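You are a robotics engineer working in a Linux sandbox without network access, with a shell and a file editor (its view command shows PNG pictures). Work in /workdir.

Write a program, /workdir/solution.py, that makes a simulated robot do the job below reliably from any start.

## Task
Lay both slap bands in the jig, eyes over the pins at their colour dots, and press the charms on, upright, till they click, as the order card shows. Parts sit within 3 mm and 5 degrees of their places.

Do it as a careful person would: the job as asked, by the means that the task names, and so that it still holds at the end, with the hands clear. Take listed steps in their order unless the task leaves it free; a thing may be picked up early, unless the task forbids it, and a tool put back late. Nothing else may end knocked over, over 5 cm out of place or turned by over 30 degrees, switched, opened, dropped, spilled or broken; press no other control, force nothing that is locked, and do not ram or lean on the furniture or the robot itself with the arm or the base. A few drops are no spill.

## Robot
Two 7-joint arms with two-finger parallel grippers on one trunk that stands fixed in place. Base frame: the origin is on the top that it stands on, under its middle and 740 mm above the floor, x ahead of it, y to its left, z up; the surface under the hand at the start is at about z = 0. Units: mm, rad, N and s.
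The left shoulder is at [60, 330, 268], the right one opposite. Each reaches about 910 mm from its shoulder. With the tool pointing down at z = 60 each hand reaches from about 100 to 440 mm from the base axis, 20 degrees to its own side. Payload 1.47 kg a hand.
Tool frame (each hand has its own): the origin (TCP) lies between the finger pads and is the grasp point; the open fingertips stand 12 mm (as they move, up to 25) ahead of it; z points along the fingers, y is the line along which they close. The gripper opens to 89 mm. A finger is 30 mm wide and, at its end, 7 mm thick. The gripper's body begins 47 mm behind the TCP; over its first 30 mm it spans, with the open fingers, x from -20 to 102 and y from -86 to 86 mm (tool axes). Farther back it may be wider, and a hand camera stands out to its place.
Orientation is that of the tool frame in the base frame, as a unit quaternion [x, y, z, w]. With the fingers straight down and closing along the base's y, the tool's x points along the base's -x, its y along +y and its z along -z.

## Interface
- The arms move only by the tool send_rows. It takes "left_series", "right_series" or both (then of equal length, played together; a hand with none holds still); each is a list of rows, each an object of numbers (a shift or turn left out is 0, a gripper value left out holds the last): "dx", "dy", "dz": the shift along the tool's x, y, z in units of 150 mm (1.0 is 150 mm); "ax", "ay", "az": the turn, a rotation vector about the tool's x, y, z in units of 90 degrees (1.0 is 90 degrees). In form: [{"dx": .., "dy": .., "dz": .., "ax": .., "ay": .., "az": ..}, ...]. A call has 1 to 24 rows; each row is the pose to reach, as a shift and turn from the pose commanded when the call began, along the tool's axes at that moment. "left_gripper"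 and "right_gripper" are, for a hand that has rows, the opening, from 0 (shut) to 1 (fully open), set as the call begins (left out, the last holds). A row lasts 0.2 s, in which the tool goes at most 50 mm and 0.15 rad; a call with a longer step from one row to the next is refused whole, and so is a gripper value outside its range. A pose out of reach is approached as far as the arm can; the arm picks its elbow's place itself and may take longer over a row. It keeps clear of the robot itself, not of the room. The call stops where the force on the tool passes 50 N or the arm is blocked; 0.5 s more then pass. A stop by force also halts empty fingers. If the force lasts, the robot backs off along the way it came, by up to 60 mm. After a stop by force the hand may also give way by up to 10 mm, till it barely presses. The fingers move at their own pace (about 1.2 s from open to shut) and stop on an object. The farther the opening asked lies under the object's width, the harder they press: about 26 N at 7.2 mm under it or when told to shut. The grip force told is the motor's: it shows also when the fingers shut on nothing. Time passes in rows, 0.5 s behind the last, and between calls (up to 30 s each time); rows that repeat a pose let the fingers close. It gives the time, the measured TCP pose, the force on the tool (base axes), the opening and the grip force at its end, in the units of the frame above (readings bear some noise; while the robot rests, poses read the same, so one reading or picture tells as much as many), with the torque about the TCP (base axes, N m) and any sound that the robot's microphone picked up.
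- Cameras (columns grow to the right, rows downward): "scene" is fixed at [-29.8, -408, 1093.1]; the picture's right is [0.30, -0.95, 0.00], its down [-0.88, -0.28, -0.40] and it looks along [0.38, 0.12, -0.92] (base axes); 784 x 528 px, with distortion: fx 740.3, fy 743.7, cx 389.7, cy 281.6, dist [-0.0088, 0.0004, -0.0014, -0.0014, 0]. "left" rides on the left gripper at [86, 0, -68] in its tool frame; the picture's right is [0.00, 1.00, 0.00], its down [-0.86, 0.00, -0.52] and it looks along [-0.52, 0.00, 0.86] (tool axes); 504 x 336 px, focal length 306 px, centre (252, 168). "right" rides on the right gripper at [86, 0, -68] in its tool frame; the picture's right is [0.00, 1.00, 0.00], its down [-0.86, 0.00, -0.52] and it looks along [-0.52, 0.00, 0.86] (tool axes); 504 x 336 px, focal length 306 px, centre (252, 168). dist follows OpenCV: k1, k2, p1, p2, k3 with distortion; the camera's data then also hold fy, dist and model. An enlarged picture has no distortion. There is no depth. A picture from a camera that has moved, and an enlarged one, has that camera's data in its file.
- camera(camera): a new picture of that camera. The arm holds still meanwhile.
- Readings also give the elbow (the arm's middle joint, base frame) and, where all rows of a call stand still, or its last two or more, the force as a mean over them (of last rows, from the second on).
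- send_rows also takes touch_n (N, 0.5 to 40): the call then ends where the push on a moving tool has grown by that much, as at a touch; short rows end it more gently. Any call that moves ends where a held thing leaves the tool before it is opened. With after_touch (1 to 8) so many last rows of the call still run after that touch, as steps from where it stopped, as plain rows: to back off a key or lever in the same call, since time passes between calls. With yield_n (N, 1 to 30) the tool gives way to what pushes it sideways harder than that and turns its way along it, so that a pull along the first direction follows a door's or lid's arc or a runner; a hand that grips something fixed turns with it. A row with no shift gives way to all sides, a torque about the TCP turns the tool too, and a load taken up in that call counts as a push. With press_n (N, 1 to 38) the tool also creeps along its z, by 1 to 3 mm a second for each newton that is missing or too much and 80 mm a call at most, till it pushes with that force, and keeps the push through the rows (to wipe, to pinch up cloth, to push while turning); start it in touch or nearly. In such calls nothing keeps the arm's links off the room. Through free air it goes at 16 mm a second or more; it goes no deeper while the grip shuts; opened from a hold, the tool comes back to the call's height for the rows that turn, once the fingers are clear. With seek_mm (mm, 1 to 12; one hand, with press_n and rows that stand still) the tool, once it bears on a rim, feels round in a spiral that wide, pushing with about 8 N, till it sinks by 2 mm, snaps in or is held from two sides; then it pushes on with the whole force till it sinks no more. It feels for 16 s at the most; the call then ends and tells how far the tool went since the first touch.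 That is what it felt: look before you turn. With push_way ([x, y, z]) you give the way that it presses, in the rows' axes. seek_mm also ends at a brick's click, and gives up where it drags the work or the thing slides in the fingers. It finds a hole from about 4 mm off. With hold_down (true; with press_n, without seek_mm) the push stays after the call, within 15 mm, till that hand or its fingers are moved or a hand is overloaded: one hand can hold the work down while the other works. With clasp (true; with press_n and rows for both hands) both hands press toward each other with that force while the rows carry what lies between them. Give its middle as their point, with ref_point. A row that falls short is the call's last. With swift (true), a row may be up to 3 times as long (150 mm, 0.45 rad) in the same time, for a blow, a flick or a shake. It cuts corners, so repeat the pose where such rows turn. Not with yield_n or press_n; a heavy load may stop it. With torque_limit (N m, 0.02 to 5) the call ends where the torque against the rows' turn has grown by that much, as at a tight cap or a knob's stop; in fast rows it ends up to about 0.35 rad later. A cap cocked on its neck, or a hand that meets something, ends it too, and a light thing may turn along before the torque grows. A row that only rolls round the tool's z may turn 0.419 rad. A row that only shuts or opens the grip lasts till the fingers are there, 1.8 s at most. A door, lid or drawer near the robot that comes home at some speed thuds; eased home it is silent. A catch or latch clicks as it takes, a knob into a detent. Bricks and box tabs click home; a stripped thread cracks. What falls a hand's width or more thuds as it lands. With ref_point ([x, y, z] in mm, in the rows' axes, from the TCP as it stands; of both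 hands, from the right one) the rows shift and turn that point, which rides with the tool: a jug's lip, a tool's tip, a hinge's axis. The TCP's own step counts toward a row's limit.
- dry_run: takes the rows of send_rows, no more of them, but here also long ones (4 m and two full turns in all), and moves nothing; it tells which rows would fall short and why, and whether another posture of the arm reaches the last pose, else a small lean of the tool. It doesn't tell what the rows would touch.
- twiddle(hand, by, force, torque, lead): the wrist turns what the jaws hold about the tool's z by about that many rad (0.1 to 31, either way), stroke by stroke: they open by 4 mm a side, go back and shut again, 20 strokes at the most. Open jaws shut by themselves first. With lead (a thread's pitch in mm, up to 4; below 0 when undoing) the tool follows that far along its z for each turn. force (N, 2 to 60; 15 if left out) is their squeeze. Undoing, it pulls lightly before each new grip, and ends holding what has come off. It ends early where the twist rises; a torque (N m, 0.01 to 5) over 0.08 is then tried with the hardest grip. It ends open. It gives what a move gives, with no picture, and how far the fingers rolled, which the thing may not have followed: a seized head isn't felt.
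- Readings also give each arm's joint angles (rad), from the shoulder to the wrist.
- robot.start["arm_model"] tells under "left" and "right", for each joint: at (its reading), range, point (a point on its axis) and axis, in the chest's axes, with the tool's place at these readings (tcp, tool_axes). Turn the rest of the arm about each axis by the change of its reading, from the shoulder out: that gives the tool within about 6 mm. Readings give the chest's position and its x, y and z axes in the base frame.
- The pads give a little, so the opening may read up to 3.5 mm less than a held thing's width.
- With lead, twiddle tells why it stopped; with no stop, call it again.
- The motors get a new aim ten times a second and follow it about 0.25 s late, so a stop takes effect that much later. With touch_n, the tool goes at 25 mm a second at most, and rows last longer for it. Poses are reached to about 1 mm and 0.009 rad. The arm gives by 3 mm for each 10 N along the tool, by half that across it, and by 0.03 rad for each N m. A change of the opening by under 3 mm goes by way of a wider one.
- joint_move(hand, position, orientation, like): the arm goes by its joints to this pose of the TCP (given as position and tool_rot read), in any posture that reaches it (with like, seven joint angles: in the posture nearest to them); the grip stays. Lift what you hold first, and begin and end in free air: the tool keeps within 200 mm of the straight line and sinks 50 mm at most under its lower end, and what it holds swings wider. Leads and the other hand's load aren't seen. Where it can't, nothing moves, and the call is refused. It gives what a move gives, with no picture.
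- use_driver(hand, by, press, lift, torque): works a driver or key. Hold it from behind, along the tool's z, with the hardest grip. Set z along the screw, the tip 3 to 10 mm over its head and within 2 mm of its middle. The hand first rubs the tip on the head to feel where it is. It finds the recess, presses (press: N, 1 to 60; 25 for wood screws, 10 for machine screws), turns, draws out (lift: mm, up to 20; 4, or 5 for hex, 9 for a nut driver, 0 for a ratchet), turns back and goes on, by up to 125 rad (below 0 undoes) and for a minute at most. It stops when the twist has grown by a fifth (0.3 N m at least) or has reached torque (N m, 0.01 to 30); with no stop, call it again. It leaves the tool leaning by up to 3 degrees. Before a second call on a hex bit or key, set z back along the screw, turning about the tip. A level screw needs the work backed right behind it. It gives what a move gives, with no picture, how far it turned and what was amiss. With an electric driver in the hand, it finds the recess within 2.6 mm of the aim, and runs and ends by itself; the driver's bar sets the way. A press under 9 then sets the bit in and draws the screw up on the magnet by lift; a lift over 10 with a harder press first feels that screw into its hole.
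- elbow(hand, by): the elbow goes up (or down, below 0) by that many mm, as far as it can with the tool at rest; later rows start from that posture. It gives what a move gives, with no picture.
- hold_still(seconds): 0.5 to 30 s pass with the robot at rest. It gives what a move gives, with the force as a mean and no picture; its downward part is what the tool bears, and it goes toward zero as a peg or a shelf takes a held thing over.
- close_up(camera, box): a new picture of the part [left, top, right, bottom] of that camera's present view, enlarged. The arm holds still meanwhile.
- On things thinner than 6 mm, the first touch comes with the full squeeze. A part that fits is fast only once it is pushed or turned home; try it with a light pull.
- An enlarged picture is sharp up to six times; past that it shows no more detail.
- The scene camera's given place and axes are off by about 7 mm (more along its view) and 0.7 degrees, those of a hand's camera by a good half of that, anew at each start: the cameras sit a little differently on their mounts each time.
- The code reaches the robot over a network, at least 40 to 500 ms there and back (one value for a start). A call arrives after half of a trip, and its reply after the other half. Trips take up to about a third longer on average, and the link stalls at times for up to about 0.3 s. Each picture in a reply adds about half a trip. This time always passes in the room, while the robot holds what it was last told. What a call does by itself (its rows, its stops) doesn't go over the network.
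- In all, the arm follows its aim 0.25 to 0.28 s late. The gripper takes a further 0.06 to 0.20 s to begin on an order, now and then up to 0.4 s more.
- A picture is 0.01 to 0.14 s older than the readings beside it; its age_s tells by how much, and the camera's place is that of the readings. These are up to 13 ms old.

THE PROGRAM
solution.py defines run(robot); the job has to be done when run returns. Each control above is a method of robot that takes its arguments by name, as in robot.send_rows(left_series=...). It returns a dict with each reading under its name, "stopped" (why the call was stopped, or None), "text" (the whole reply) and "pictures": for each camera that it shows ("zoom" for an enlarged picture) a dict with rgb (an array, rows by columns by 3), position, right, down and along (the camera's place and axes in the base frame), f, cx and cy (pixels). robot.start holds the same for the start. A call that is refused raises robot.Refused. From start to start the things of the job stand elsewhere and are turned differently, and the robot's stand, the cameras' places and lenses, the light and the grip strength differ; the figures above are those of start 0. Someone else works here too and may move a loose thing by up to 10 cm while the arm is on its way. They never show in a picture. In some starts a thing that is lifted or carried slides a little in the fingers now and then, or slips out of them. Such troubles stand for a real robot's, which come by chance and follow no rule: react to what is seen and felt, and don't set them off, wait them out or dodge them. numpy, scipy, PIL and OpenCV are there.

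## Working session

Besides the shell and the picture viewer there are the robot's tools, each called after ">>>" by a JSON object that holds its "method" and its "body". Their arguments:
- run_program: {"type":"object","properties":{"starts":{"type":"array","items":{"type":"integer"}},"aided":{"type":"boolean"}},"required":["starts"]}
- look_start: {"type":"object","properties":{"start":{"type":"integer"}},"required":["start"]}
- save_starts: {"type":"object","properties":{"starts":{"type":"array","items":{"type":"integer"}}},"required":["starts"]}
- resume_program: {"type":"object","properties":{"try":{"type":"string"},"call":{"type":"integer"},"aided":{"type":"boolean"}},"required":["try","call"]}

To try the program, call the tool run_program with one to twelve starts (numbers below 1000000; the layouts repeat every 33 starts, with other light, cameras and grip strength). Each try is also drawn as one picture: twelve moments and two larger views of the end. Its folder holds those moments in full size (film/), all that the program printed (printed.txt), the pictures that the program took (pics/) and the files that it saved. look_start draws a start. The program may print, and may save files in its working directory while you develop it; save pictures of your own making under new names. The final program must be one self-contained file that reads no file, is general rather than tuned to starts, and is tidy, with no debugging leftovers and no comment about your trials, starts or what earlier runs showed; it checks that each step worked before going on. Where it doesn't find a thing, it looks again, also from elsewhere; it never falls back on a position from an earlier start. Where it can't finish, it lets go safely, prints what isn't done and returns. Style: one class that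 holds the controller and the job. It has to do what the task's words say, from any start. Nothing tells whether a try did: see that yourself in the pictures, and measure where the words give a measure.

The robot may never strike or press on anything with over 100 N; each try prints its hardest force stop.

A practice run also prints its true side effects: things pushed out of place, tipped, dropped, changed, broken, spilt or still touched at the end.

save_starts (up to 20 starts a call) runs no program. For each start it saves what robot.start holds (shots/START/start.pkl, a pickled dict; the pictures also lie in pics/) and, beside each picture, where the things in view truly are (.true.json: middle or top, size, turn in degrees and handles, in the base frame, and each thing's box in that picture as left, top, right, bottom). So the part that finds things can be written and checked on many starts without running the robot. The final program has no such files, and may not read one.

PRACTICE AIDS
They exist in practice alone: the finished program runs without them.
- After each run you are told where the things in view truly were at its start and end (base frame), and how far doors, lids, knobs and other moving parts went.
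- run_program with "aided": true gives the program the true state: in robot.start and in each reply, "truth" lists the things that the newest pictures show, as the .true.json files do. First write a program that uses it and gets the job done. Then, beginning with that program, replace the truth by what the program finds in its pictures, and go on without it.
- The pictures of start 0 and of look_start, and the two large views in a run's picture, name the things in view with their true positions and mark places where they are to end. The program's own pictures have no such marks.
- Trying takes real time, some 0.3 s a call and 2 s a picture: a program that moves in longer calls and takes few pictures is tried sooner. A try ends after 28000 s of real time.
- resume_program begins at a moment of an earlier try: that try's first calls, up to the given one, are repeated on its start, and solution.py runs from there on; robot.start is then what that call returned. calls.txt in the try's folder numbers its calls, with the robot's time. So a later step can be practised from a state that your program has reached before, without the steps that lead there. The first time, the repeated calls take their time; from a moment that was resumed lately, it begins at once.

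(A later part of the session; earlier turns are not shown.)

```bash
cd /workdir; cat src/h_job.py
```

```text
    # ------------------------------------------------------------ taking and leaving things

    def plans(self, hand, grasp, release, opening, cost, **more):
        """Yields the plan to carry a thing between these tool poses, if the hand can do so."""
        posture = self.posture_for(hand, grasp, release)
        if all(self.within(hand, pose, opening, posture) for pose in (grasp, release)):
            tight = max(0.0, 1 - min(self.slack(hand, pose, posture) for pose in (grasp, release)) / 15)
            yield Thing(hand=hand, grasp=grasp, release=release, opening=opening, posture=posture,
                        cost=cost + tight + 0.8 * abs(posture), **more)

    def choose(self, plans):
        def cost(plan):
            poses = self.pose(plan.hand), plan.grasp, plan.release
            rolls = [self.roll(plan.hand, pose, plan.posture) for pose in poses]
            return plan.cost + 0.2 * np.abs(np.diff(rolls)).sum() + 0.6 * (plan.hand != self.hand)

        return min(plans, key=cost, default=None)

    def hover(self, plan, height=HOVER):
        self.use(plan.hand)
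        self.travel(raised(plan.grasp, height - plan.grasp[2, 3]), plan.opening, plan.grasp, plan.posture)

    def take(self, thing, points, grasp, opening, width, shortfall=2.2):
        """Comes down on a thing, to the grasp or a touch at most this far above it, and shuts the fingers."""
        self.move(raised(grasp, 14), 30, opening=opening)
        self.settle(raised(grasp, 14), [(0, 0, 0)], 1.2)
        for _ in range(3):
            if not self.move(grasp, 3, touch_n=5.0) or abs(self.pose()[2, 3] - grasp[2, 3]) < 1.0:
                break
        blocked = self.now['stopped'] and self.pose()[2, 3] - grasp[2, 3] > shortfall
        if not blocked:
            self.grip(width - 8)
        if blocked or abs(self.opening() - width + 0.5) > 3:
            self.barred += [(hand, grasp @ level((0, 0, 0), turn)) for hand, turn in product(SIDE, (0, np.pi))]
            self.leads.append(thing)
            self.grip(opening)
            raise RuntimeError('the fingers came down on something' if blocked else 'the thing is not in the fingers')
        self.held = Thing(grasp=inv(self.pose()) @ thing, points=points, width=width, opening=opening)
        self.held.grasp[1, 3] = 0

    def let_go(self):
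        opening, self.held = self.held.opening, None
        self.grip(opening)
        self.move(raised(self.aim[self.hand], 20), 10)

    def free_places(self, held, hand, near, pitch=0.0):
        """Tool poses that set a held thing down on bare table, those near this point first."""
        places = MAP[::13, ::13].reshape(-1, 2)
        places = places[on_map(self.room, places) > 38]
        others = np.reshape([charm.pose[:2, 3] for charm in self.charms + self.fallen], (-1, 2))
        load = carry(held.grasp, held.points)
        lowest = carry(tool((0, 0, 0), 0, pitch), np.vstack([load, finger_corners(held.width, 1)]))[:, 2].min()
        for place in places[np.argsort(norm(places - near[:2], axis=1))]:
            if (norm(others - place, axis=1) > 50).all() and not self.over_jig((*place, 0), 42):
                for roll in rad([120, -120, 90, -90, 150, -150] if pitch else [0, 60, -60, 120, -120]):
                    pose = tool((0, 0, 0.5 - lowest), self.bearing(hand, frame((*place, 0))) + roll, pitch)
                    pose[:2, 3] = place - carry(pose, load.mean(0))[:2]
                    body = carry(pose, np.vstack([hand_corners(held.opening), WRIST]))
                    if (on_map(self.room, carry(pose, load)).min() > 10
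                            and on_map(self.room, body[body[:, 2] < 45]).min() > 0
                            and carry(inv(self.card), body)[:, 2].min() > 30
                            and self.within(hand, pose, held.opening, 0, load)):
                        yield pose

    def set_down(self, release):
        """Puts the held thing on the table and returns where it was left."""
        self.travel(raised(release, 22), onward=release)
        self.move(raised(release, -0.5), 3, touch_n=3.0)
        if self.pose()[2, 3] - release[2, 3] > 8.5:
            self.room = np.minimum(self.room, norm(MAP - release[:2, 3], axis=2))
            raise RuntimeError('the place was not free')
        left = self.pose() @ self.held.grasp
        self.let_go()
        return level((*left[:2, 3], 0), heading(left))

    def put_aside(self, near):
        """Leaves the held thing on a free place near this point, to be looked for there."""
        release = next(self.free_places(self.held, self.hand, near), None)
        if release is None:
            raise LookupError('no free place is left on the table')
        self.leads.append(self.set_down(release))

    def recover(self):
        """Leaves the working hand empty and off the work after a step has failed."""
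        for attempt in range(5):
            try:
                if self.held and attempt < 3:
                    self.put_aside(self.pose()[:3, 3])
                elif self.held:
                    self.leads.append(self.pose())
                    self.move(raised(self.pose(), 20 - self.pose()[2, 3]), 3, touch_n=3.0)
                    self.let_go()
                self.rise(HOVER)
                return
            except Exception as trouble:
                print('While recovering:', trouble)

    # ------------------------------------------------------------ bands

    @staticmethod
    def band_hold(band, x, yaw):
        """The tool pose, in a band's frame, that takes it by its edges; the fingertips pass it where they can."""
        backed = abs(abs(x) - RIDGE_X) < 22 or min(abs(band[2, 3] - BAND_THICK - floor) for floor in (0, JIG_TOP)) < 1.5
        return tool((x, 0, tip_reach(BAND_WIDTH) - BAND_THICK - (0.9 if backed else 2.3)), yaw)

    def band_plans(self, band, goal):
        for hand, x, yaw in product(SIDE, BAND_HOLDS, (0, np.pi)):
            hold = self.band_hold(band, x, yaw)
            cost = abs(x) / 50 + 0.3 * (x * np.cos(yaw) > 0) + 0.8 * (abs(abs(x) - RIDGE_X) < 22)
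            yield from self.plans(hand, band @ hold, goal @ hold, BAND_OPENING, cost, x=x, yaw=yaw)

    def lay_band(self, lane):
        """Finds a lane's band, takes it by its edges and lays it, or else brings it to a handier place."""
        band, lane.band = self.find_band(lane) if lane.band is None else lane.band, None
        if tilt(band) > np.pi / 2:
            self.turn_band(band)
            return
        band = level(band[:3, 3], heading(band)) if abs(band[2, 0]) < rad(2) and tilt(band) < LEANING else band
        direct = self.choose(self.band_plans(band, self.lane_pose(lane)))
        plan = direct or self.choose(self.band_plans(band, band))
        if plan is None:
            raise LookupError('no hand reaches the band')
        self.hover(plan, 120)
        view = self.look()
        found = self.fit_band([view], lane, band, (2, 2, 1.5, .5, .5, 1))
        if found.score < 0.5 or apart(found.pose, band) > 5:
            self.leads.append(band)
            raise RuntimeError('the band is no longer where it was seen')
        floors = [JIG_TOP] if self.over_jig(found.pose[:3, 3]) else [0.0, REST_TOP]
        band = laid_flat(view, found.pose, np.add(floors, BAND_THICK))
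        self.take(band, BAND_BODY, band @ self.band_hold(band, plan.x, plan.yaw), BAND_OPENING, BAND_WIDTH)
        if not direct:
            setter = min(SIDE, key=lambda hand: norm(self.spoke(hand, self.lane_pose(lane))))
            self.put_aside(self.workplace(setter))
            return
        if not any(self.seat_band(lane, feel) for feel in (False, False, True, True)):
            raise RuntimeError('the band did not go down over its pin')
        lane.laid = True
        self.let_go()

    def turn_band(self, band):
        """Turns over a band that has fallen on its face: one hand lifts it and the other lays it down."""
        back = level(carry(band, (0, 0, -BAND_THICK)), heading(band)) @ frame(turn=(0, -np.arcsin(band[2, 0]), 0))
        plan = self.choose(plan for hand, x, yaw in product(SIDE, BAND_HOLDS, (0, np.pi))
                           for pose in [back @ tool((x, 0, tip_reach(BAND_WIDTH) - 12), yaw)]
                           for plan in self.plans(hand, pose, pose, BAND_OPENING, abs(x) / 50))
        if plan is None:
            raise LookupError('no hand reaches the fallen band')
        self.hover(plan)
        self.take(back, BAND_BODY, plan.grasp, BAND_OPENING, BAND_WIDTH, 7.5)
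        self.hand_over()
        self.put_aside(self.workplace(self.hand))

    def hand_over(self):
        """Holds the band upright between the arms, where the other hand takes it from its other face."""
        giver, held = self.hand, self.held
        offset = np.copysign(56.0, held.grasp[0, 3])
        waiting = {hand: tool((350, side * 170, 220), -side * np.pi / 2) for hand, side in SIDE.items()}
        giving = tool((350, SIDE[giver] * 20, 220 - offset / 2), heading(waiting[giver]), np.pi / 2)
        taking = giving @ frame((offset, 0, held.grasp[2, 3] - 6.5 + tip_reach(BAND_WIDTH)), (np.pi, 0, 0))
        self.travel(waiting[giver], posture=0)
        self.travel(giving)
        with self.other_hand():
            self.travel(waiting[self.hand], BAND_OPENING, posture=0)
            self.travel(taking @ frame((0, 0, -60)))
            self.move(taking @ frame((0, 0, -20)), 20)
            self.settle(taking @ frame((0, 0, -20)), [(0, 0, 0)], 1.2)
            if self.move(taking, 4, touch_n=4.0):
                self.grip(BAND_WIDTH - 8)
        if abs(self.opening(OTHER[giver]) - BAND_WIDTH) < 3.5:
            self.hand, held.grasp = OTHER[giver], inv(self.pose(OTHER[giver])) @ self.pose() @ held.grasp
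        with self.other_hand():
            self.grip(BAND_OPENING)
            self.move(self.aim[self.hand] @ frame((0, 0, -70)), 20)
            self.move(waiting[self.hand])
            self.park(self.hand)
        self.move(waiting[self.hand])
        if self.hand == giver:
            raise RuntimeError('the other hand did not get hold of the band')

    def seat_band(self, lane, feel):
        """Measures the held band and the jig, then lowers the eye over the pin. Returns whether it went down."""
        above = raised(self.lane_pose(lane), 70) @ inv(self.held.grasp)
        inward, ahead = -lane.y * self.jig[:3, 1], (50 + self.held.grasp[0, 3]) * above[:3, 0]
        stations = [frame(shift) @ above for shift in (inward + ahead, ahead, inward)]
        if not any(self.slack(self.hand, pose, self.posture[self.hand]) > 5 and self.try_routes(pose)
                   for pose in stations):
            self.travel(above)
        view = self.look()
        guess = view.tool @ self.held.grasp
        fits = [self.fit_band([view], lane, guess @ frame((slid, 0, 0)), (3, 1.5, 1, .4, 2, 2))
                for slid in (0, -6, 6, -12, 12)]
        band = max(fits, key=lambda result: result.score - apart(result.pose, guess) / 100)
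        if band.score < 0.5:
            raise RuntimeError('the band is not seen in the hand')
        self.held.grasp = inv(view.tool) @ band.pose
        hide(view, carry(band.pose, BAND_BODY), 1.5)
        self.follow_jig(view)
        seated = self.lane_pose(lane) @ inv(self.held.grasp)
        lowest = JIG_TOP + tip_reach(BAND_WIDTH)
        seated = raised(seated, max(0.0, lowest - seated[2, 3]))
        self.travel(raised(seated, 11), onward=seated)
        self.settle(raised(seated, 11), carry(self.held.grasp, [(EYE_X, 0, 0), (GUIDES[0, 0], 0, 0)]), 0.45)
        self.move(raised(seated, -0.5), 1.5, touch_n=3.0)
        if feel and self.pose()[2, 3] - seated[2, 3] > 2.2:
            self.play({self.hand: [self.aim[self.hand]] * 2}, press_n=4.0, seek_mm=3.0)
        return self.pose()[2, 3] - seated[2, 3] < 2.2

    def check_band(self, lane):
        """Looks from both sides whether a band and its charms lie right; where the band does not, notes how it lies."""
        views, verdicts, ends = [], [], np.array([(EYE_X, 0, 0), (GUIDES[0, 0], 0, 0)])
        filled = [slot for slot in self.slots if slot.lane is lane and slot.charm]
        for side in (1, -1):
            across = heading(self.jig) + side * np.pi / 2
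            views.append(self.look_down_on(self.lane_pose(lane)[:3, 3], 220, across, 2 * np.pi, 0.0))
            self.follow_jig(views[-1])
            found = self.laid_band(views[-1], lane, 0.7)
            misses = np.abs(carry(inv(self.lane_pose(lane)) @ found.pose, ends) - ends)
            verdicts.append(found.agree[0] > 0.6 and max(end_marks(found)) >= 5
                            and (misses < (2.0, 2.0, 3.5 if filled else 2.2)).all())
        turns = [self.measure_on_stud(slot, self.slot_pose(slot)) for slot in filled]
        for slot, askew in zip(filled, turns):
            slot.done = slot.done and askew is not None and abs(askew) < rad(3.5)
        lane.laid = lane.done = all(verdicts) or bool(filled) and (any(verdicts) or None not in turns)
        if not lane.done:
            found = self.fit_band(views, lane, self.lane_pose(lane), (4, 4, 3, 2, 2, 2), (7, 5, 3, 2, 1, 0.7))
            if found.score > 0.6 and min(end_marks(found)) >= 5:
                lane.band = found.pose
            else:
                self.leads.append(self.lane_pose(lane))

    # ------------------------------------------------------------ bringing charms

    def jig_points(self, near):
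        """Points (x, y, top) of the jig and of all that stands on it round a place, but for a stud right there."""
        points = [lattice(np.linspace(-140, 140, 71), np.linspace(-75, 75, 31), [0])]
        points += [guide + lattice((-4, 0, 4), (-3.5, 3.5), [4]) for guide in GUIDES]
        for lane in self.lanes:
            points += [lattice(np.arange(-114, 115, 4), lane.y + np.array([-12, 0, 12]), [BAND_THICK])]
            points += [disc_points((EYE_X, lane.y), 8.0, [2.5])]
        for slot in self.slots:
            if apart(self.slot_pose(slot), near) > 8:
                top, radii = (BAND_THICK + CHARM_THICK, (5, 10)) if slot.charm else (BAND_THICK + 5, [3])
                points.append(disc_points((slot.x, slot.lane.y), top, radii))
        points = carry(self.jig, np.vstack(points))
        return points[norm(points[:, :2] - near[:2, 3], axis=1) < 45]

    def obstacles(self, charm):
        gaps = norm(self.spots[:, :2] - charm.pose[:2, 3], axis=1)
        others = [disc_points(place, BOARD_TOP + CHARM_THICK) for place in self.spots[(gaps > 20) & (gaps < 60)]]
        return np.vstack([charm.clutter, self.jig_points(charm.pose)] + others)

    @staticmethod
    def charm_grasp(charm, yaw, offset=0.0, pitch=0.0):
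        """The tool pose that takes a charm at this pose with this yaw, the charm this far off the pads' middle."""
        middle = carry(charm, CHARM_MIDDLE)
        tips = middle[2] - 2.0 if tilt(charm) < LEANING else max(middle[2] - 2.0, BOARD_TOP + 1.5)
        return tool((*middle[:2], tips + 8 * abs(pitch)), yaw, pitch) @ frame((-offset, 0, -tip_reach(CHARM_WIDTH)))
< truncated lines 260-353 >
...g(top) else self.choose(self.rake_plans(top, stroke))
        if plan is None:
            raise LookupError('no hand gets at the charm')
        self.hover(plan)
        self.forget(charm)
        self.leads.append(plan.release)
        self.move(plan.grasp, 30)
        self.settle(plan.grasp, [(0, 0, 0)], 1.2)
        self.move(raised(plan.grasp, -14 - top[2]), 2, touch_n=3.0)
        self.move(frame(stroke) @ self.aim[self.hand], 2.5, press_n=3.0, push_way=(-plan.grasp[2, :3]).tolist())
        self.rise(HOVER)

    def bring_charm(self, charm, slots):
        """Sets a charm on one of these studs, by way of a free place if need be."""
        looks = 0
        for _ in range(10):
            plan = None if self.foiled(charm) else self.plan_charm(charm, slots)
            if not plan:
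                self.rake(charm)
                raise RuntimeError('a charm had to be drawn into the open first')
            there = apart(self.pose(), plan.grasp) < 30 and norm(turn_between(self.pose(), plan.grasp)) < 0.6
            if looks and there and plan.hand == self.hand and plan.posture == self.posture[self.hand]:
                self.forget(charm)
                self.take(charm.pose, CHARM_BODY, plan.grasp, CHARM_OPENING, CHARM_WIDTH)
                if plan.slot:
                    self.seat_charm(charm, plan)
                    return
                charm, looks = self.charm_at(charm.design, self.set_down(plan.release)), 0
                self.charms.append(charm)
                continue
            self.hover(plan)
            if looks < 2:
                self.forget(charm)
                expected, charm, looks = charm.pose, self.measure_charm(charm.design, charm.pose[:3, 3]), looks + 1
                if charm is None:
                    self.leads.append(expected)
                    raise RuntimeError('a charm is no longer where it was seen')
                for slot in self.slots:
                    if slot.design is charm.design and not slot.charm and apart(self.slot_pose(slot), charm.pose) < 2.5:
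                        slot.charm = charm
                        return
                self.charms.append(charm)
        raise RuntimeError('the charm could not be brought into a good grasp')

    def tip_plans(self, charm):
        """Ways to take a fallen charm and let it go on a free place, tipped toward lying face up."""
        obstacles, middle, lean = self.obstacles(charm), carry(charm.pose, CHARM_MIDDLE), tilt(charm.pose)
        if lean > np.pi - LEANING:
            turns, pitches, bite = np.arange(0, 360, 30), (-13, 64), (3, 0.2)
        elif lean > rad(120):
            turns, pitches, bite = (0, 180), (0, 60), (4, 1.5)
        else:
            turns, pitches, bite = (0, 180), (0, 50), (5, 4.0)
        for hand, turn in product(SIDE, turns):
            grasp = tool(middle, facing(charm.pose) + rad(turn), rad(pitches[0]))
            grasp = grasp @ frame((bite[0], 0, bite[1] - tip_reach(CHARM_WIDTH)))
            cost = underfoot(grasp, obstacles) / 3 + 6 * (len(turns) == 2 and turn > 0)
            if self.within(hand, grasp, CHARM_OPENING, self.posture_for(hand, grasp)):
                releases = self.free_places(self.would_hold(grasp, charm), hand, self.workplace(hand), rad(pitches[1]))
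                for release in islice(releases, 12):
                    yield from self.plans(hand, grasp, release, CHARM_OPENING, cost)

    def right_charm(self, charm):
        """Looks from two sides at a charm that has fallen on its edge or its face, and tips it on by a quarter turn."""
        def beside_jig(place, gap):
            return self.over_jig(place, gap) and not self.over_jig(place)

        views, middle, ahead = [], carry(charm.pose, CHARM_MIDDLE), facing(charm.pose)
        if norm((card_foot(self.card) - middle)[:, :2], axis=1).min() < 14:
            self.rake(charm)
            return
        if beside_jig(middle, 19):
            ahead = heading(self.jig) + np.pi / 2 * (abs(carry(inv(self.jig), middle)[0]) > 140)
        for turn in (0, np.pi):
            top = self.look_down_on(middle, 190, ahead + turn, 2 * np.pi, rad(-10))
            views.append(self.look(middle, 3.0))
        charm.pose = find_fallen(views, middle)
        if charm.pose is None:
            raise RuntimeError('what seemed a fallen charm is none')
        lift = min(CHARM_LEVELS - CHARM_THICK - carry(charm.pose, CHARM_BODY)[:, 2].min(), key=abs)
        charm.pose = raised(charm.pose, lift * (abs(lift) < 3.4))
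        charm.clutter = self.clutter(top, charm.pose)
        hemmed_in = beside_jig(carry(charm.pose, CHARM_MIDDLE), 16) or self.foiled(charm)
        plan = None if hemmed_in else self.choose(self.tip_plans(charm))
        if plan is None:
            self.rake(charm)
            return
        self.hover(plan)
        self.forget(charm)
        self.take(charm.pose, CHARM_BODY, plan.grasp, CHARM_OPENING, CHARM_WIDTH)
        self.leads.append(self.set_down(plan.release))

    # ------------------------------------------------------------ putting charms on

    def find_stud(self, slot, held=None):
        """The pose in which this stud's charm is to end, from a picture of its band under the hand."""
        view = self.look()
        if held is not None:
            hide(view, carry(held, CHARM_BODY))
        found = self.laid_band(view, slot.lane)
        seat = level(carry(found.pose, (slot.x, 0, CHARM_THICK)), heading(found.pose))
        if found.agree[0] < 0.6 or found.score < 0.3 or apart(seat, self.slot_pose(slot)) > 4:
            slot.lane.done = False
            raise RuntimeError('the band is not seen in its place')
        self.note_jig(frame(0.5 * (seat - self.slot_pose(slot))[:3, 3]) @ self.jig)
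        return seat

    @staticmethod
    def askew(design, pose, seat):
        return wrap(heading(pose) - heading(seat), 2 * np.pi / design.folds)

    def measure_held(self, charm):
        """Measures how the charm sits in the fingers; if it has slid, its height and lean are left free."""
        guess = self.pose() @ self.held.grasp
        view = self.look(guess[:3, 3], 4.0)
        found = refit(view, charm, guess, (1.5, 1.5, .1, .5, .5, 4), (2.0, 1.2, 0.7, 0.5, 0.4))
        if not found.sure or found.score < 0.7 or apart(found.pose, guess) > 1.8:
            guesses = [frame(view.tool[:3, :3] @ slid) @ guess for slid in lattice((-4, 0, 4), [0], (0, 3))]
            found = max((refit(view, charm, pose, (3, 3, 3, 8, 8, 8)) for pose in guesses),
                        key=lambda result: result.score)
        if not found.sure or tilt(found.pose) > LEANING:
            raise RuntimeError('the charm has shifted in the fingers')
        self.held.grasp = inv(view.tool) @ found.pose
        return found.pose

    def seat_charm(self, charm, plan):
        """Lowers the held charm onto its stud, upright, and lets go of it."""
        seated, self.stud = plan.release, plan.slot
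        self.stud.clicked = False
        for _ in range(3):
            self.travel(raised(seated, 48), onward=seated)
            held = self.measure_held(charm)
            seat = self.find_stud(self.stud, held)
            charm.pose = level(seat[:3, 3], heading(held) - self.askew(charm.design, held, seat))
            seated = charm.pose @ inv(self.held.grasp)
            if underfoot(seated, self.jig_points(seat), 0.0):
                raise RuntimeError('the charm has turned in the fingers')
            self.move(raised(seated, 8), 15)
            self.settle(raised(seated, 8), [self.held.grasp[:3, 3]], 0.5)
            self.move(raised(seated, -0.5), 1.2, touch_n=4.0)
            if not self.stud.clicked and self.pose()[2, 3] - seated[2, 3] > 2.5:
                self.play({self.hand: [self.aim[self.hand]] * 2}, press_n=6.0, seek_mm=3.0)
            if self.stud.clicked or self.pose()[2, 3] - seated[2, 3] < 2.5:
                self.stud.charm = charm
                self.let_go()
                return
        raise RuntimeError('the charm did not go down over its stud')

    def measure_on_stud(self, slot, seat):
        """By how much the charm on this stud stands askew, or None if it is not seen there."""
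        charm, view = slot.charm, self.look(seat[:3, 3], 4.0)
        guesses = [level(seat[:3, 3], heading(charm.pose) + turn) for turn in rad([0, 12, -12, 24, -24, 36, -36])]
        found = max((refit(view, charm, pose, (2, 2, .3, .5, .5, 8)) for pose in guesses),
                    key=lambda result: result.likeness + result.score)
        if not found.sure or apart(found.pose, seat) > 3:
            return None
        flat = level(found.pose[:3, 3], heading(found.pose))
        flat = flat @ upright(view, flat @ charm.printed, charm.design)
        charm.pose = level((*flat[:2, 3], seat[2, 3]), heading(flat))
        return self.askew(charm.design, flat, seat)

    def twist(self, charm, hold, by):
        """Turns a charm on its stud."""
        start, end = (self.charm_grasp(charm.pose, heading(hold.grasp) + side * by / 2, hold.offset)
                      for side in (-1, 1))
        self.take(charm.pose, CHARM_BODY, start, CHARM_OPENING, CHARM_WIDTH)
        self.move(end @ inv(start) @ self.aim[self.hand], torque_limit=0.3)
        charm.pose = level(charm.pose[:3, 3], heading(charm.pose) + by)
        self.let_go()

    def press(self, charm, hold, force):
        """Presses a charm down with the shut fingertips."""
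        touching = tool(charm.pose[:3, 3], heading(hold.grasp)) @ frame((-0.4 * hold.offset, 0, -tip_reach(0)))
        self.move(raised(touching, 12), 15, opening=0.0)
        self.move(raised(touching, 3), 5)
        self.move(raised(touching, -force / 2.2), 1.5, touch_n=force)
        self.move(raised(self.aim[self.hand], 12), 6)

    def fasten(self, slot):
        """Sees to it that the charm on this stud stands upright and has clicked."""
        pushes, self.stud = list(PUSHES), slot
        for _ in range(8):
            hold = self.choose(self.holds(slot))
            if hold is None:
                raise LookupError('no hand reaches the charm on its stud')
            self.hover(hold, hold.grasp[2, 3] + 48)
            askew = self.measure_on_stud(slot, self.find_stud(slot))
            if askew is None:
                slot.charm = None
                self.leads.append(self.slot_pose(slot))
                raise RuntimeError('the charm is not seen on its stud')
            if abs(askew) > rad(2.6 if slot.clicked and not slot.design.round else 2.0):
                self.twist(slot.charm, hold, -np.clip(askew, -rad(24), rad(24)))
            elif slot.clicked:
                slot.done, slot.failures = True, 0
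                return
            elif pushes:
                self.press(slot.charm, hold, pushes.pop(0))
            else:
                break
        raise RuntimeError('the charm would not stand upright' if slot.clicked else 'the charm did not click')

    def next_charm(self, slots):
        """Deals with a charm that the order still needs: first one astray on the jig, then those for cramped studs."""
        def room(slot):
            return min(NEAR, *(norm(self.spoke(hand, self.slot_pose(slot))) for hand in SIDE))

        def rank(charm):
            return (not self.over_jig(charm.pose[:3, 3]),
                    min(room(slot) for slot in slots if slot.design is charm.design),
                    norm(self.spoke(self.hand, charm.pose)) > FAR,
                    apart(charm.pose, self.jig))

        charm = min((c for c in self.charms if any(slot.design is c.design for slot in slots)), key=rank, default=None)
        if self.fallen and self.tips < 2 * ATTEMPTS and (charm is None or self.over_jig(self.fallen[-1].pose[:3, 3])):
            self.tips += 1
            self.right_charm(self.fallen.pop())
            return
        if charm is None:
            self.survey(for_charms=True)
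            for slot in slots:
                slot.failures += 2 * all(other.design is not slot.design for other in self.charms)
            return
        slots = [slot for slot in slots if slot.design is charm.design]
        for slot in slots:
            slot.failures += 1
        self.bring_charm(charm, [slot for slot in slots if room(slot) == min(map(room, slots))])
        for slot in slots:
            slot.failures = 0

    # ------------------------------------------------------------ the whole job

    def step(self):
        """Does the next thing that is missing. Returns False when nothing is left that can be done."""
        lanes = [lane for lane in self.lanes if not lane.done and (lane.laid or lane.failures < ATTEMPTS)]
        slots = [slot for slot in self.slots if slot.lane.done and not slot.done and slot.failures < ATTEMPTS]
        loose = [slot for slot in slots if slot.charm]
        if not self.jig_known:
            self.find_jig()
        elif not self.slots:
            self.read_card()
        elif len(self.calibrated) < 2:
            self.calibrate(min(set(SIDE) - self.calibrated, key=lambda hand: hand != self.hand))
        elif self.table is None:
            self.map_table()
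        elif lanes:
            lanes[0].failures += not lanes[0].laid
            (self.check_band if lanes[0].laid else self.lay_band)(lanes[0])
        elif loose:
            loose[0].failures += 2
            self.fasten(loose[0])
        elif slots and self.leads:
            self.search(self.leads.pop()[:3, 3])
        elif slots:
            self.next_charm(slots)
        elif not self.reviewed:
            self.reviewed = True
            for part in self.lanes + self.slots:
                part.failures = 0
            for lane in self.lanes:
                lane.done = False
        else:
            return False
        return True

    def run(self):
        setbacks = record = 0
        while setbacks < 20:
            try:
                if not self.step():
                    break
            except Exception as trouble:
                print('Setback:', trouble)
                setbacks += 1
                self.recover()
                if isinstance(trouble, LookupError):
                    self.barred.clear()
            progress = sum(part.done for part in self.lanes + self.slots)
            if progress > record:
                setbacks, record = 0, progress
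        for hand in SIDE:
            try:
                self.park(hand)
            except Exception as trouble:
                print('While parking:', trouble)
        missing = [] if self.slots else ['reading the order card']
        missing += [f'band {index + 1}' for index, lane in enumerate(self.lanes) if not lane.done]
        missing += [f'charm {index % 7 + 1} of band {index // 7 + 1}'
                    for index, slot in enumerate(self.slots) if not slot.done]
        print('Not done: ' + ', '.join(missing) if missing else 'Both bands are laid and all charms are on.')


def run(robot):
    Bracelets(robot).run()
```

```bash
cd /workdir; sed -n 252,360p src/h_job.py; grep -n "def underfoot" -A14 src/*.py; grep -n "sure" src/*.py
```

```text
        return np.vstack([charm.clutter, self.jig_points(charm.pose)] + others)

    @staticmethod
    def charm_grasp(charm, yaw, offset=0.0, pitch=0.0):
        """The tool pose that takes a charm at this pose with this yaw, the charm this far off the pads' middle."""
        middle = carry(charm, CHARM_MIDDLE)
        tips = middle[2] - 2.0 if tilt(charm) < LEANING else max(middle[2] - 2.0, BOARD_TOP + 1.5)
        return tool((*middle[:2], tips + 8 * abs(pitch)), yaw, pitch) @ frame((-offset, 0, -tip_reach(CHARM_WIDTH)))

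    def holds(self, slot):
        """The ways in which a hand could hold a charm that sits on this stud; across the band is best."""
        seat, holds = self.slot_pose(slot), []
        obstacles = self.jig_points(seat)
        for turn, offset in product(rad(np.arange(0, 360, 15)), (0, 6, -6)):
            pose = self.charm_grasp(seat, heading(seat) + turn, offset)
            if not underfoot(pose, obstacles):
                cost = 0.6 * abs(np.sin(turn)) + abs(offset) / 8
                holds += [plan for hand in SIDE
                          for plan in self.plans(hand, pose, pose, CHARM_OPENING, cost, slot=slot, offset=offset)]
        return holds

    def charm_plans(self, charm, holds):
        """Ways to take a flat charm so that it comes upright into one of these holds."""
        obstacles = self.obstacles(charm)
        for hold, fold in product(holds, range(charm.design.folds * (tilt(charm.pose) < LEANING))):
            turn = heading(hold.release) - heading(self.jig) + 2 * np.pi * fold / charm.design.folds
            grasp = self.charm_grasp(charm.pose, heading(charm.pose) + turn, hold.offset)
            if not underfoot(grasp, obstacles):
                yield from self.plans(hold.hand, grasp, hold.release, CHARM_OPENING, hold.cost, slot=hold.slot)

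    def relay_plans(self, charm, hand, near, suits):
        """Ways for this hand to bring a charm to a free place on the table, near a point, where it suits."""
        obstacles, leaning, grasps = self.obstacles(charm), tilt(charm.pose) > LEANING, []
        turns = rad([0, 10, -10, 180, 170, 190] if leaning else np.arange(0, 360, 15))
        for turn, (offset, pitch) in product(turns, ((0, 0), (7, 0), (-7, 0), (0, rad(15)), (0, -rad(15)))):
            pose = self.charm_grasp(charm.pose, facing(charm.pose) + turn, offset, pitch)
            cost = abs(offset) / 10 + 20 * abs(pitch) + leaning * (abs(np.sin(turn)) + 0.3 * abs(turn))
            grasps += self.plans(hand, pose, pose, CHARM_OPENING, cost + underfoot(pose, obstacles), pitch=pitch)
        for plan in sorted(grasps, key=lambda plan: plan.cost)[:3]:
            held = self.would_hold(plan.grasp, charm)
            for release in self.free_places(held, hand, near, plan.pitch):
                relays = list(self.plans(hand, plan.grasp, release, CHARM_OPENING, plan.cost, slot=None))
                if relays and suits(self.charm_at(charm.design, release @ held.grasp)):
                    yield from relays
                    break

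    def workplace(self, hand):
        """A place that this hand reaches with ease and the other one too."""
        return np.array([320.0, 0.3 * self.base[hand][1]])

    @staticmethod
    def would_hold(grasp, charm):
        return Thing(grasp=inv(grasp) @ charm.pose, points=CHARM_BODY, width=CHARM_WIDTH, opening=CHARM_OPENING)

    @staticmethod
    def charm_at(design, pose):
        return Thing(design=design, pose=level((*pose[:2, 3], CHARM_THICK), heading(pose)), clutter=np.empty((0, 3)))

    def plan_charm(self, charm, slots):
        """The next move of a charm: onto a stud, else to where it can go onto one, else nearer to the hand for it."""
        def ready(moved):
            return any(self.charm_plans(moved, holds[:6]))

        def handy(moved):
            return NEAR < norm(self.spoke(setter, moved.pose)) < FAR - 100

        holds = sorted((hold for slot in slots for hold in self.holds(slot)), key=lambda hold: hold.cost)
        if not holds:
            raise LookupError('no hand reaches the stud')
        setter, near = holds[0].hand, self.workplace(holds[0].hand)
        plan = (self.choose(self.charm_plans(charm, holds))
                or self.choose(plan for hand in SIDE for plan in self.relay_plans(charm, hand, near, ready))
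                or not handy(charm) and self.choose(self.relay_plans(charm, OTHER[setter], near, handy)))
        if not plan and self.barred:
            raise LookupError('no hand can take this charm to its stud')
        return plan

    def forget(self, charm):
        self.charms = [other for other in self.charms if other is not charm]
        self.spots = self.spots[norm(self.spots[:, :2] - charm.pose[:2, 3], axis=1) > 20]

    def foiled(self, charm):
        """Whether two grasps have failed on a charm that lies off the jig."""
        barred = sum(apart(pose, charm.pose) < 16 for _, pose in self.barred)
        return barred >= 8 and not self.over_jig(charm.pose[:3, 3])

    def rake_plans(self, top, stroke):
        """Ways to bring the shut fingertips a little over this point, clear of the jig, and on by the stroke."""
        shifts = np.vstack([(0, 0, 0)] + [ring(0, 0, 0, by, np.arange(0, 360, 45)) for by in (4, 8)])
        tips = lattice((-15, 0, 15), (-11, 11), [tip_reach(0) - 10])
        for yaw, lean, shift in product(rad(np.arange(0, 360, 20)), rad(np.arange(-45, 46, 15)), shifts):
            edge = frame(turn=(lean, 0, 0)) @ frame((0, -7 * np.sign(lean), -tip_reach(0)))
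            start = tool(top + shift + (0, 0, 14), yaw) @ edge
            if not any(self.over_jig(point, 2.5) for point in carry(start, tips)):
                for hand in SIDE:
                    yield from self.plans(hand, start, frame(stroke) @ start, 1.0, 4 * abs(lean) + norm(shift) / 8)

    def rake(self, charm):
        """Draws a charm that the fingers cannot get round into the open, with the fingertips on its top."""
        top = np.r_[carry(charm.pose, CHARM_MIDDLE)[:2], carry(charm.pose, CHARM_BODY)[:, 2].max()]
        stroke = max(ring(0, 0, 0, 40), key=lambda way: on_map(self.room, [top + way / 2, top + way]).sum())
        plan = None if self.over_jig(top) else self.choose(self.rake_plans(top, stroke))
        if plan is None:
            raise LookupError('no hand gets at the charm')
        self.hover(plan)
        self.forget(charm)
        self.leads.append(plan.release)
        self.move(plan.grasp, 30)
        self.settle(plan.grasp, [(0, 0, 0)], 1.2)
src/f_ctrl.py:24:def underfoot(pose, obstacles, margin=1.5):
src/f_ctrl.py-25-    """How many of the obstacle points (x, y, top) the fingertips would meet in taking a charm."""
src/f_ctrl.py-26-    along, across = np.abs((obstacles[:, :2] - pose[:2, 3]) @ pose[:2, :2]).T
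src/f_ctrl.py-27-    return int(((along < 15 + margin) & (across > CHARM_WIDTH / 2 - margin) & (across < CHARM_OPENING / 2 + 7 + margin)
src/f_ctrl.py-28-                & (obstacles[:, 2] > pose[2, 3] - tip_reach(CHARM_OPENING) - 1.5)).sum())
src/f_ctrl.py-29-
src/f_ctrl.py-30-
src/f_ctrl.py-31-def disc_points(place, top, radii=(5, 10)):
src/f_ctrl.py-32-    return np.vstack([ring(place[0], place[1], top, radius, np.arange(0, 360, 15)) for radius in radii])
src/f_ctrl.py-33-
src/f_ctrl.py-34-
src/f_ctrl.py-35-class Bracelets:
src/f_ctrl.py-36-    """Drives both arms through the job. A step that fails raises an error and is taken up anew;
src/f_ctrl.py-37-    poses that failed are barred till a LookupError tells that no others are left.
src/f_ctrl.py-38-
src/b_vision.py:36:    """Leaves the convex body with these corners out of all later measurements in this view."""
src/e_charm.py:99:    """The charms of these designs in the view, which lie at about this distance, the surest first."""
src/e_charm.py:107:        sure = charm.score > (0.85 if tilt(charm.pose) < 2 * LEANING else 0.93)
src/e_charm.py:108:        if sure and all(norm(charm.pixel - c.pixel) > 9 * view.f / distance for c in charms):
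src/e_charm.py:134:    """Measures a recognised charm. Its rim tells its distance and middle and, where the sign does not, its lean."""
src/e_charm.py:154:    """Fits a measured charm anew near a pose, and tells how surely its sign is seen there."""
src/e_charm.py:157:    found.sure = max(found.likeness, found.agree[:-len(RIM.parts)].mean()) > 0.75
src/f_ctrl.py:196:            self.follow(hand, poses[-1], unsure=self.now['stopped'] or 'press_n' in options)
src/f_ctrl.py:207:    def follow(self, hand, goal, unsure):
src/f_ctrl.py:210:        share = 1.0 if unsure or norm(miss) > 3 else min(1.0, 0.4 + norm(goal[:3, 3] - self.aim[hand][:3, 3]) / 200)
src/g_find.py:228:    def measure_charm(self, design, point):
src/h_job.py:183:        """Measures the held band and the jig, then lowers the eye over the pin. Returns whether it went down."""
src/h_job.py:222:        turns = [self.measure_on_stud(slot, self.slot_pose(slot)) for slot in filled]
src/h_job.py:386:                expected, charm, looks = charm.pose, self.measure_charm(charm.design, charm.pose[:3, 3]), looks + 1
src/h_job.py:464:    def measure_held(self, charm):
src/h_job.py:465:        """Measures how the charm sits in the fingers; if it has slid, its height and lean are left free."""
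src/h_job.py:469:        if not found.sure or found.score < 0.7 or apart(found.pose, guess) > 1.8:
src/h_job.py:473:        if not found.sure or tilt(found.pose) > LEANING:
src/h_job.py:484:            held = self.measure_held(charm)
src/h_job.py:501:    def measure_on_stud(self, slot, seat):
src/h_job.py:507:        if not found.sure or apart(found.pose, seat) > 3:
src/h_job.py:539:            askew = self.measure_on_stud(slot, self.find_stud(slot))
```

```bash
cd /workdir; cat src/a_head.py
```

```text
"""Lays two slap bands in their jig and presses charms onto them as the order card shows.

Everything is found with the two hand cameras. Lengths are in mm, angles in rad, poses are 4 x 4
matrices in the base frame. The x axis of the jig and of a band runs from the eye to the far end;
the y axis of a charm points to the top of its sign. The origin of each lies in its top face.
"""
from contextlib import contextmanager, suppress
from functools import lru_cache
from itertools import islice, product
from types import SimpleNamespace as Thing

import cv2
import numpy as np
from numpy import radians as rad
from numpy.linalg import inv, norm
from scipy import ndimage
from scipy.spatial.transform import Rotation

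SIDE = {'left': 1, 'right': -1}
OTHER = {'left': 'right', 'right': 'left'}
PICTURE = np.array([504, 336])
CAMERA_PLACE = (86.5, 0.0, -68.0)

JIG_TOP = 20.0
LANES = (36.0, -36.0)
EYE_X = -104.0
STUDS_X = -76.0 + 28.0 * np.arange(7)
DOTS = np.array([[-128.0, y, 0.0] for y in LANES])
GUIDES = np.array([[108.0, y + side * 16.8, 2.5] for y in LANES for side in (1, -1)])
BAND_THICK, BAND_WIDTH, REST_TOP, RIDGE_X = 3.0, 25.0, 16.0, 70.0
CHARM_THICK, CHARM_WIDTH, BOARD_TOP = 10.0, 20.0, 7.0
CHARM_LEVELS = CHARM_THICK + np.array([0.0, BOARD_TOP, JIG_TOP, JIG_TOP + BAND_THICK])
LEANING, FALLEN = rad(11), rad(58)


# ---------------------------------------------------------------- geometry

def wrap(angle, period=2 * np.pi):
    return (angle + period / 2) % period - period / 2


def frame(shift=(0, 0, 0), turn=(0, 0, 0)):
    pose = np.eye(4)
    pose[:3, :3] = Rotation.from_rotvec(turn).as_matrix()
    pose[:3, 3] = shift
    return pose


def level(place, yaw):
    return frame(place, (0, 0, yaw))


def tool(place, yaw, pitch=0.0):
    """A tool that points down, with its camera on the side that yaw names."""
    return level(place, yaw) @ frame(turn=(np.pi, 0, 0)) @ frame(turn=(0, pitch, 0))


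def heading(pose):
    return np.arctan2(pose[1, 0], pose[0, 0])


def tilt(pose):
    return np.arccos(np.clip(pose[2, 2], -1, 1))


def facing(pose):
    """The way over the table to which a pose leans."""
    return np.arctan2(pose[1, 2], pose[0, 2])


def turn_between(a, b):
    return Rotation.from_matrix(a[:3, :3].T @ b[:3, :3]).as_rotvec()


def carry(pose, points):
    return np.asarray(points, float) @ pose[:3, :3].T + pose[:3, 3]


def raised(pose, by):
    return frame((0, 0, by)) @ pose


def apart(a, b):
    """The distance over the table between two poses."""
    return norm(a[:2, 3] - b[:2, 3])


def lattice(xs, ys, zs):
    return np.array(list(product(xs, ys, zs)), float)


def ring(x, y, z, radius, angles=np.arange(0, 360, 10)):
    a = rad(angles)
    return np.c_[x + radius * np.cos(a), y + radius * np.sin(a), np.full(len(a), z)]


def tip_reach(opening):
    """How far the fingertips stand ahead of the TCP."""
    return np.sqrt(55.0 ** 2 - ((opening - 18.0) / 2) ** 2) - 29.6


def finger_corners(opening, side):
    """A convex body around one finger, in tool axes."""
    inner, tip = opening / 2, tip_reach(opening)
    return np.vstack([lattice((-15, 15), (side * inner, side * (inner + thick)), [tip - back])
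                      for back, thick in ((0, 7), (28, 15), (62, 34))])


# ---------------------------------------------------------------- shapes of the parts

def outline(points, hole=False, convex=True, weight=1.0, crease=False):
    """An outline where the thing's own colour ends or, for a crease, where the colour changes at all."""
    return Thing(points=np.asarray(points, float), sign=-1 if hole else 1, convex=convex, weight=weight, crease=crease)


def band_corners():
    quarter = np.arange(0, 91, 15)
    corners = ((1, 1, 8.5, 0), (-1, 1, 6.0, 90), (-1, -1, 6.0, 180), (1, -1, 8.5, 270))
    return np.vstack([ring(sx * (115 - r), sy * (BAND_WIDTH / 2 - r), z, r, a + quarter)
                      for sx, sy, r, a in corners for z in (-0.3, 0.3 - BAND_THICK)])


def stud_outline(x):
    return outline(np.vstack([ring(x, 0, 3.6, 2.75), ring(x, 0, 5.0, 1.6)]), hole=True)


JIG = Thing(body=lattice(np.arange(-120, 121, 16), (-66, -8, 8, 66), [0]),
            parts=[outline(lattice((-139.7, 139.7), (-74.7, 74.7), (-0.5, -19.5)), weight=0.4)]
            + [outline(ring(*dot, 6.0), hole=True) for dot in DOTS]
            + [outline(guide + lattice((-3.9, 3.9), (-3.5, 3.5), (-2.5, 2.3)), hole=True) for guide in GUIDES])
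BAND = Thing(body=lattice(np.arange(-90, 107, 7), (-7, 7), [0]),
             parts=[outline(band_corners()), outline(ring(EYE_X, 0, -1.5, 3.0), hole=True)]
             + [stud_outline(x) for x in STUDS_X])
LAID_BAND = Thing(body=lattice(np.arange(-110, 111, 2), (-9, -6, 6, 9), [0]),
                  parts=[BAND.parts[0], stud_outline(EYE_X), *BAND.parts[2:]])
BAND_BACK = Thing(body=BAND.body, parts=BAND.parts[:2])
RIM = Thing(body=ring(0, 0, 0, 8.3),
            parts=[outline(np.vstack([ring(0, 0, z, r, np.arange(0, 360, 5))
                                      for z, r in ((0, 9), (-1, 10), (-9.4, 10))]), crease=True),
                   outline(ring(0, 0, 0, 9, np.arange(0, 360, 5)), weight=0.5, crease=True)])
BLANK = Thing(body=RIM.body,
              parts=[outline(np.vstack([RIM.parts[0].points, ring(0, 0, -CHARM_THICK, 9.4)]), crease=True)]
              + [outline(ring(0, 0, z, 3.4), crease=True) for z in (0, -CHARM_THICK)])
CHARM_MIDDLE = np.array([0, 0, -CHARM_THICK / 2])
CHARM_BODY, BAND_BODY = RIM.parts[0].points, lattice(np.linspace(-115, 115, 13), (-12.5, 12.5), (0, -BAND_THICK))
```

```bash
cd /workdir; ls runs | tail -12; grep -v "^$" runs/037_start271/log.txt | tail -70 | cut -c1-200; sed -n 150,160p src/e_charm.py
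```

```text
036_start264
036_start265
037_start266
037_start267
037_start268
037_start269
037_start270
037_start271
037_start272
037_start273
037_start274
037_start275
#862 t1266.2 use/park L5 [114.2, 719.2, 297.4] F[0.5, -0.4, -0.1] w88.8  
#864 t1271.3 check_band/look_down_on R20 [288.3, -204.5, 162.2] F[0.4, -0.6, -0.5] w88.9 {'gripper': 1.0} 
#865 t1272.5 check_band/look_down_on R2 [270.6, -181.9, 153.8] F[0.0, 0.6, -0.4] w88.9 {'gripper': 1.0} 
#866 pic check_band/look_down_on right [0, 0, 504, 336]
   fit follow_jig JIG 282.7 -216.4 20.3 y-162.67 t0.0 d[ 0.6 -0.6  0.3] s0.72 [0.4, 0.6, 1.0, 0.5, 0.7, 0.9, 0.8]
   fit check_band BAND 272.4 -181.9 23.2 y-162.69 t0.0 d[-0.5  0.   0.2] s0.17 [0.0, 1.0, 0.0, 0.0, 0.0, 0.0, 0.0, 0.0, 0.0]
#867 pic check_band/measure_on_stud right [298, 91, 424, 175]
   refit 343.4 -159.3 33.0 y143.29 t0.0 d[ 0.9  0.7 -0. ] s0.31 like0.00 [0.9, 0.0, 0.0]
   refit 345.7 -159.9 33.0 y160.77 t0.0 d[-1.3 -0.1  0. ] s0.29 like0.00 [0.9, 0.0, 0.0]
   refit 343.3 -159.2 33.0 y139.72 t0.0 d[ 0.9  0.9 -0. ] s0.31 like0.00 [0.9, 0.0, 0.0]
   refit 345.6 -160.1 33.0 y161.40 t0.1 d[-1.3  0.4  0. ] s0.29 like0.00 [0.9, 0.0, 0.0]
   refit 344.4 -161.0 33.0 y107.54 t0.1 d[-1.5  0.8  0. ] s0.29 like0.00 [0.9, 0.0, 0.0]
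   refit 345.7 -160.0 33.0 y162.66 t0.1 d[-1.2  0.5  0. ] s0.30 like0.00 [0.9, 0.0, 0.0]
   refit 345.7 -160.2 33.0 y91.25 t0.1 d[-1.1 -1.   0. ] s0.30 like0.00 [0.9, 0.0, 0.0]
   measure_on_stud slot7 d4 askew17.96 off[ 1.1 -0.4] clickedTrue cpu0.2
#868 pic check_band/measure_on_stud right [94, 90, 220, 174]
   refit 210.9 -199.7 33.0 y-39.65 t0.0 d[-0.9  1.1 -0. ] s0.47 like0.14 [1.0, 0.9, 0.0, 0.0]
   refit 210.6 -199.6 33.0 y-27.79 t0.0 d[-0.9  1.1  0. ] s0.45 like0.14 [0.9, 0.9, 0.0, 0.0]
   refit 210.8 -199.7 33.0 y-51.68 t0.1 d[-1.1  0.7 -0. ] s0.46 like0.14 [0.9, 0.9, 0.0, 0.0]
   refit 211.1 -199.8 33.0 y-15.93 t0.1 d[-0.2  1.3 -0. ] s0.42 like0.15 [0.8, 0.9, 0.0, 0.0]
   refit 210.7 -199.7 33.0 y-60.94 t0.0 d[-1.3  0.4 -0. ] s0.47 like0.14 [0.9, 0.9, 0.0, 0.0]
   refit 210.4 -199.6 33.0 y-3.01 t0.1 d[-0.5  1.5 -0. ] s0.45 like0.14 [0.9, 0.9, 0.0, 0.0]
   refit 210.7 -199.8 33.0 y-76.77 t0.0 d[-1.3  0.2 -0. ] s0.46 like0.13 [0.9, 0.9, 0.0, 0.0]
   measure_on_stud slot12 d8 askew-40.60 off[-0.4 -1.3] clickedTrue cpu0.2
#869 pic check_band/measure_on_stud right [52, 90, 178, 174]
   refit 184.4 -211.0 33.0 y-145.36 t0.1 d[0.6 1.4 0. ] s0.33 like0.25 [0.9, 0.0, 0.0]
   refit 184.8 -209.7 33.0 y-134.39 t0.0 d[-0.3  0.7  0. ] s0.31 like0.34 [0.9, 0.0, 0.0]
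   refit 183.8 -212.0 33.0 y-165.12 t0.0 d[1.3 2.2 0. ] s0.33 like0.24 [0.9, 0.0, 0.1]
   refit 183.7 -209.5 33.0 y-126.98 t0.0 d[ 0.3 -0.3  0. ] s0.32 like0.00 [0.9, 0.0, 0.0]
   refit 183.7 -211.2 33.0 y-174.80 t0.1 d[0.8 1.7 0. ] s0.35 like0.25 [1.0, 0.0, 0.1]
   refit 183.3 -211.4 33.0 y-103.67 t0.1 d[ 2.2 -0.1  0. ] s0.36 like0.24 [1.0, 0.0, 0.1]
   refit 183.1 -211.5 33.0 y-177.20 t0.0 d[1.  2.1 0. ] s0.32 like0.23 [0.8, 0.0, 0.1]
   measure_on_stud slot13 d4 askew28.28 off[-0.6  0.5] clickedTrue cpu0.1
   check_band True cpu0.6
#871 t1276.6 search/look_down_on R5 [252.3, -104.0, 259.0] F[-0.5, -0.8, 0.5] w88.9 {'gripper': 1.0} 
#872 pic search/look_down_on right [0, 0, 504, 336]
#873 pic search/scan right [346, 91, 435, 150]
#874 pic search/scan right [203, 100, 292, 159]
   charm 5 246.0 -94.0 9.3 y100.79 t0.0 s0.995 k1.050 [-0.06  0.08]
#875 pic search/scan right [292, 203, 376, 259]
#876 pic search/scan right [91, 178, 175, 234]
#877 pic search/scan right [94, 149, 179, 206]
   plan_charm d5 left p0 cost0.0 slot8 245.8 -94.0 28.4 y-79.31 t0.0 > 317.8 -167.7 51.4 y17.33 t0.0 cpu0.0
#879 t1285.4 use/park R20 [158.7, -609.2, 291.5] F[-0.1, 0.0, 0.2] w88.9  
#880 t1287.2 use/park R5 [113.5, -720.4, 302.3] F[0.0, -0.2, -0.4] w88.9  
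#882 t1292.4 hover/travel L20 [219.7, 32.2, 133.0] F[-0.7, 1.2, 0.2] w31.8 {'gripper': 0.36} 
#883 t1294.0 hover/travel L4 [243.3, -94.8, 101.0] F[0.5, -0.1, 0.2] w31.8 {'gripper': 0.36} 
#884 pic bring_charm/measure_charm left [159, 97, 327, 209]
   charm 5 246.0 -93.5 10.2 y101.39 t0.0 s0.991 k1.053 [-0.04  0.02]
   plan_charm d5 left p0 cost0.0 slot8 246.0 -93.4 28.4 y-78.61 t0.0 > 317.8 -167.7 51.4 y17.33 t0.0 cpu0.0
#885 t1296.0 bring_charm/take L3 [245.1, -91.2, 41.0] F[-1.0, 0.1, -0.2] w31.8 {'gripper': 0.36} 
#886 t1297.2 take/settle L2 [247.0, -93.4, 43.4] F[0.3, -0.6, 0.3] w31.8  
#887 t1299.2 bring_charm/take L6 [246.6, -92.7, 29.5] F[0.1, -0.3, 0.3] w31.8 {'touch_n': 5.0} 
#888 t1300.4 bring_charm/take L2 [246.5, -93.3, 29.0] F[0.3, 0.5, 0.0] w31.8 {'touch_n': 5.0} 
#889 t1302.5 take/grip L1 [246.2, -93.3, 29.2] F[-0.2, 0.1, -0.1] w20.0 {'gripper': 0.13} 
#891 t1306.8 seat_charm/travel L16 [318.2, -167.1, 98.4] F[0.7, 0.0, -0.1] w20.0  
#892 pic seat_charm/measure_held left [184, 192, 310, 276]
   refit 317.5 -167.7 79.3 y-163.38 t0.6 d[0.9 0.3 0.1] s1.00 like0.94 [1.0, 1.0, 1.0, 1.0, 1.0]
#893 pic seat_charm/find_stud left [0, 0, 504, 336]
   fit find_stud BAND 273.1 -181.4 23.0 y-162.54 t0.0 d[-1.2 -0.3 -0. ] s0.07 [0.0, 0.3, 0.0, 0.0, 0.0, 0.0, 0.0, 0.0, 0.0]
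Setback: the band is not seen in its place
#895 t1311.7 set_down/travel L14 [247.8, -96.2, 51.0] F[-0.1, 0.2, -0.2] w20.0  
#896 t1314.3 put_aside/set_down L9 [246.0, -94.6, 29.4] F[0.0, 0.1, 0.4] w20.0 {'touch_n': 3.0} 
#897 t1315.7 let_go/grip L1 [246.0, -94.6, 29.6] F[-0.1, -0.4, 0.3] w31.8 {'gripper': 0.36} 
#898 t1317.3 set_down/let_go L4 [245.2, -94.9, 50.0] F[0.6, -0.2, -0.1] w31.8  
#899 t1318.7 recover/rise L3 [246.1, -94.4, 100.5] F[-0.4, 0.2, 0.4] w31.8  
#901 t1323.8 _run_code/park L20 [154.8, 616.4, 265.2] F[1.1, -0.4, 0.7] w31.8  
#902 t1325.4 _run_code/park L4 [114.7, 720.2, 303.4] F[-0.6, 0.2, 0.2] w31.8  
Not done: band 2, charm 1 of band 1, charm 2 of band 1, charm 3 of band 1, charm 4 of band 1, charm 1 of band 2, charm 2 of band 2, charm 3 of band 2, charm 4 of band 2, charm 5 of band 2, charm 6 of 
real 1638 sim 1325.4
                 model=Thing(body=carry(printed, design.body), parts=parts + RIM.parts, contrast=design.contrast))


def refit(view, charm, guess, spread, reaches=(2.5, 1.5, 1, 0.6, 0.4)):
    """Fits a measured charm anew near a pose, and tells how surely its sign is seen there."""
    found = fit([view], charm.model, guess, spread, reaches)
    found.likeness = likeness(view, found.pose @ charm.printed, charm.design)
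    found.sure = max(found.likeness, found.agree[:-len(RIM.parts)].mean()) > 0.75
    return found
```

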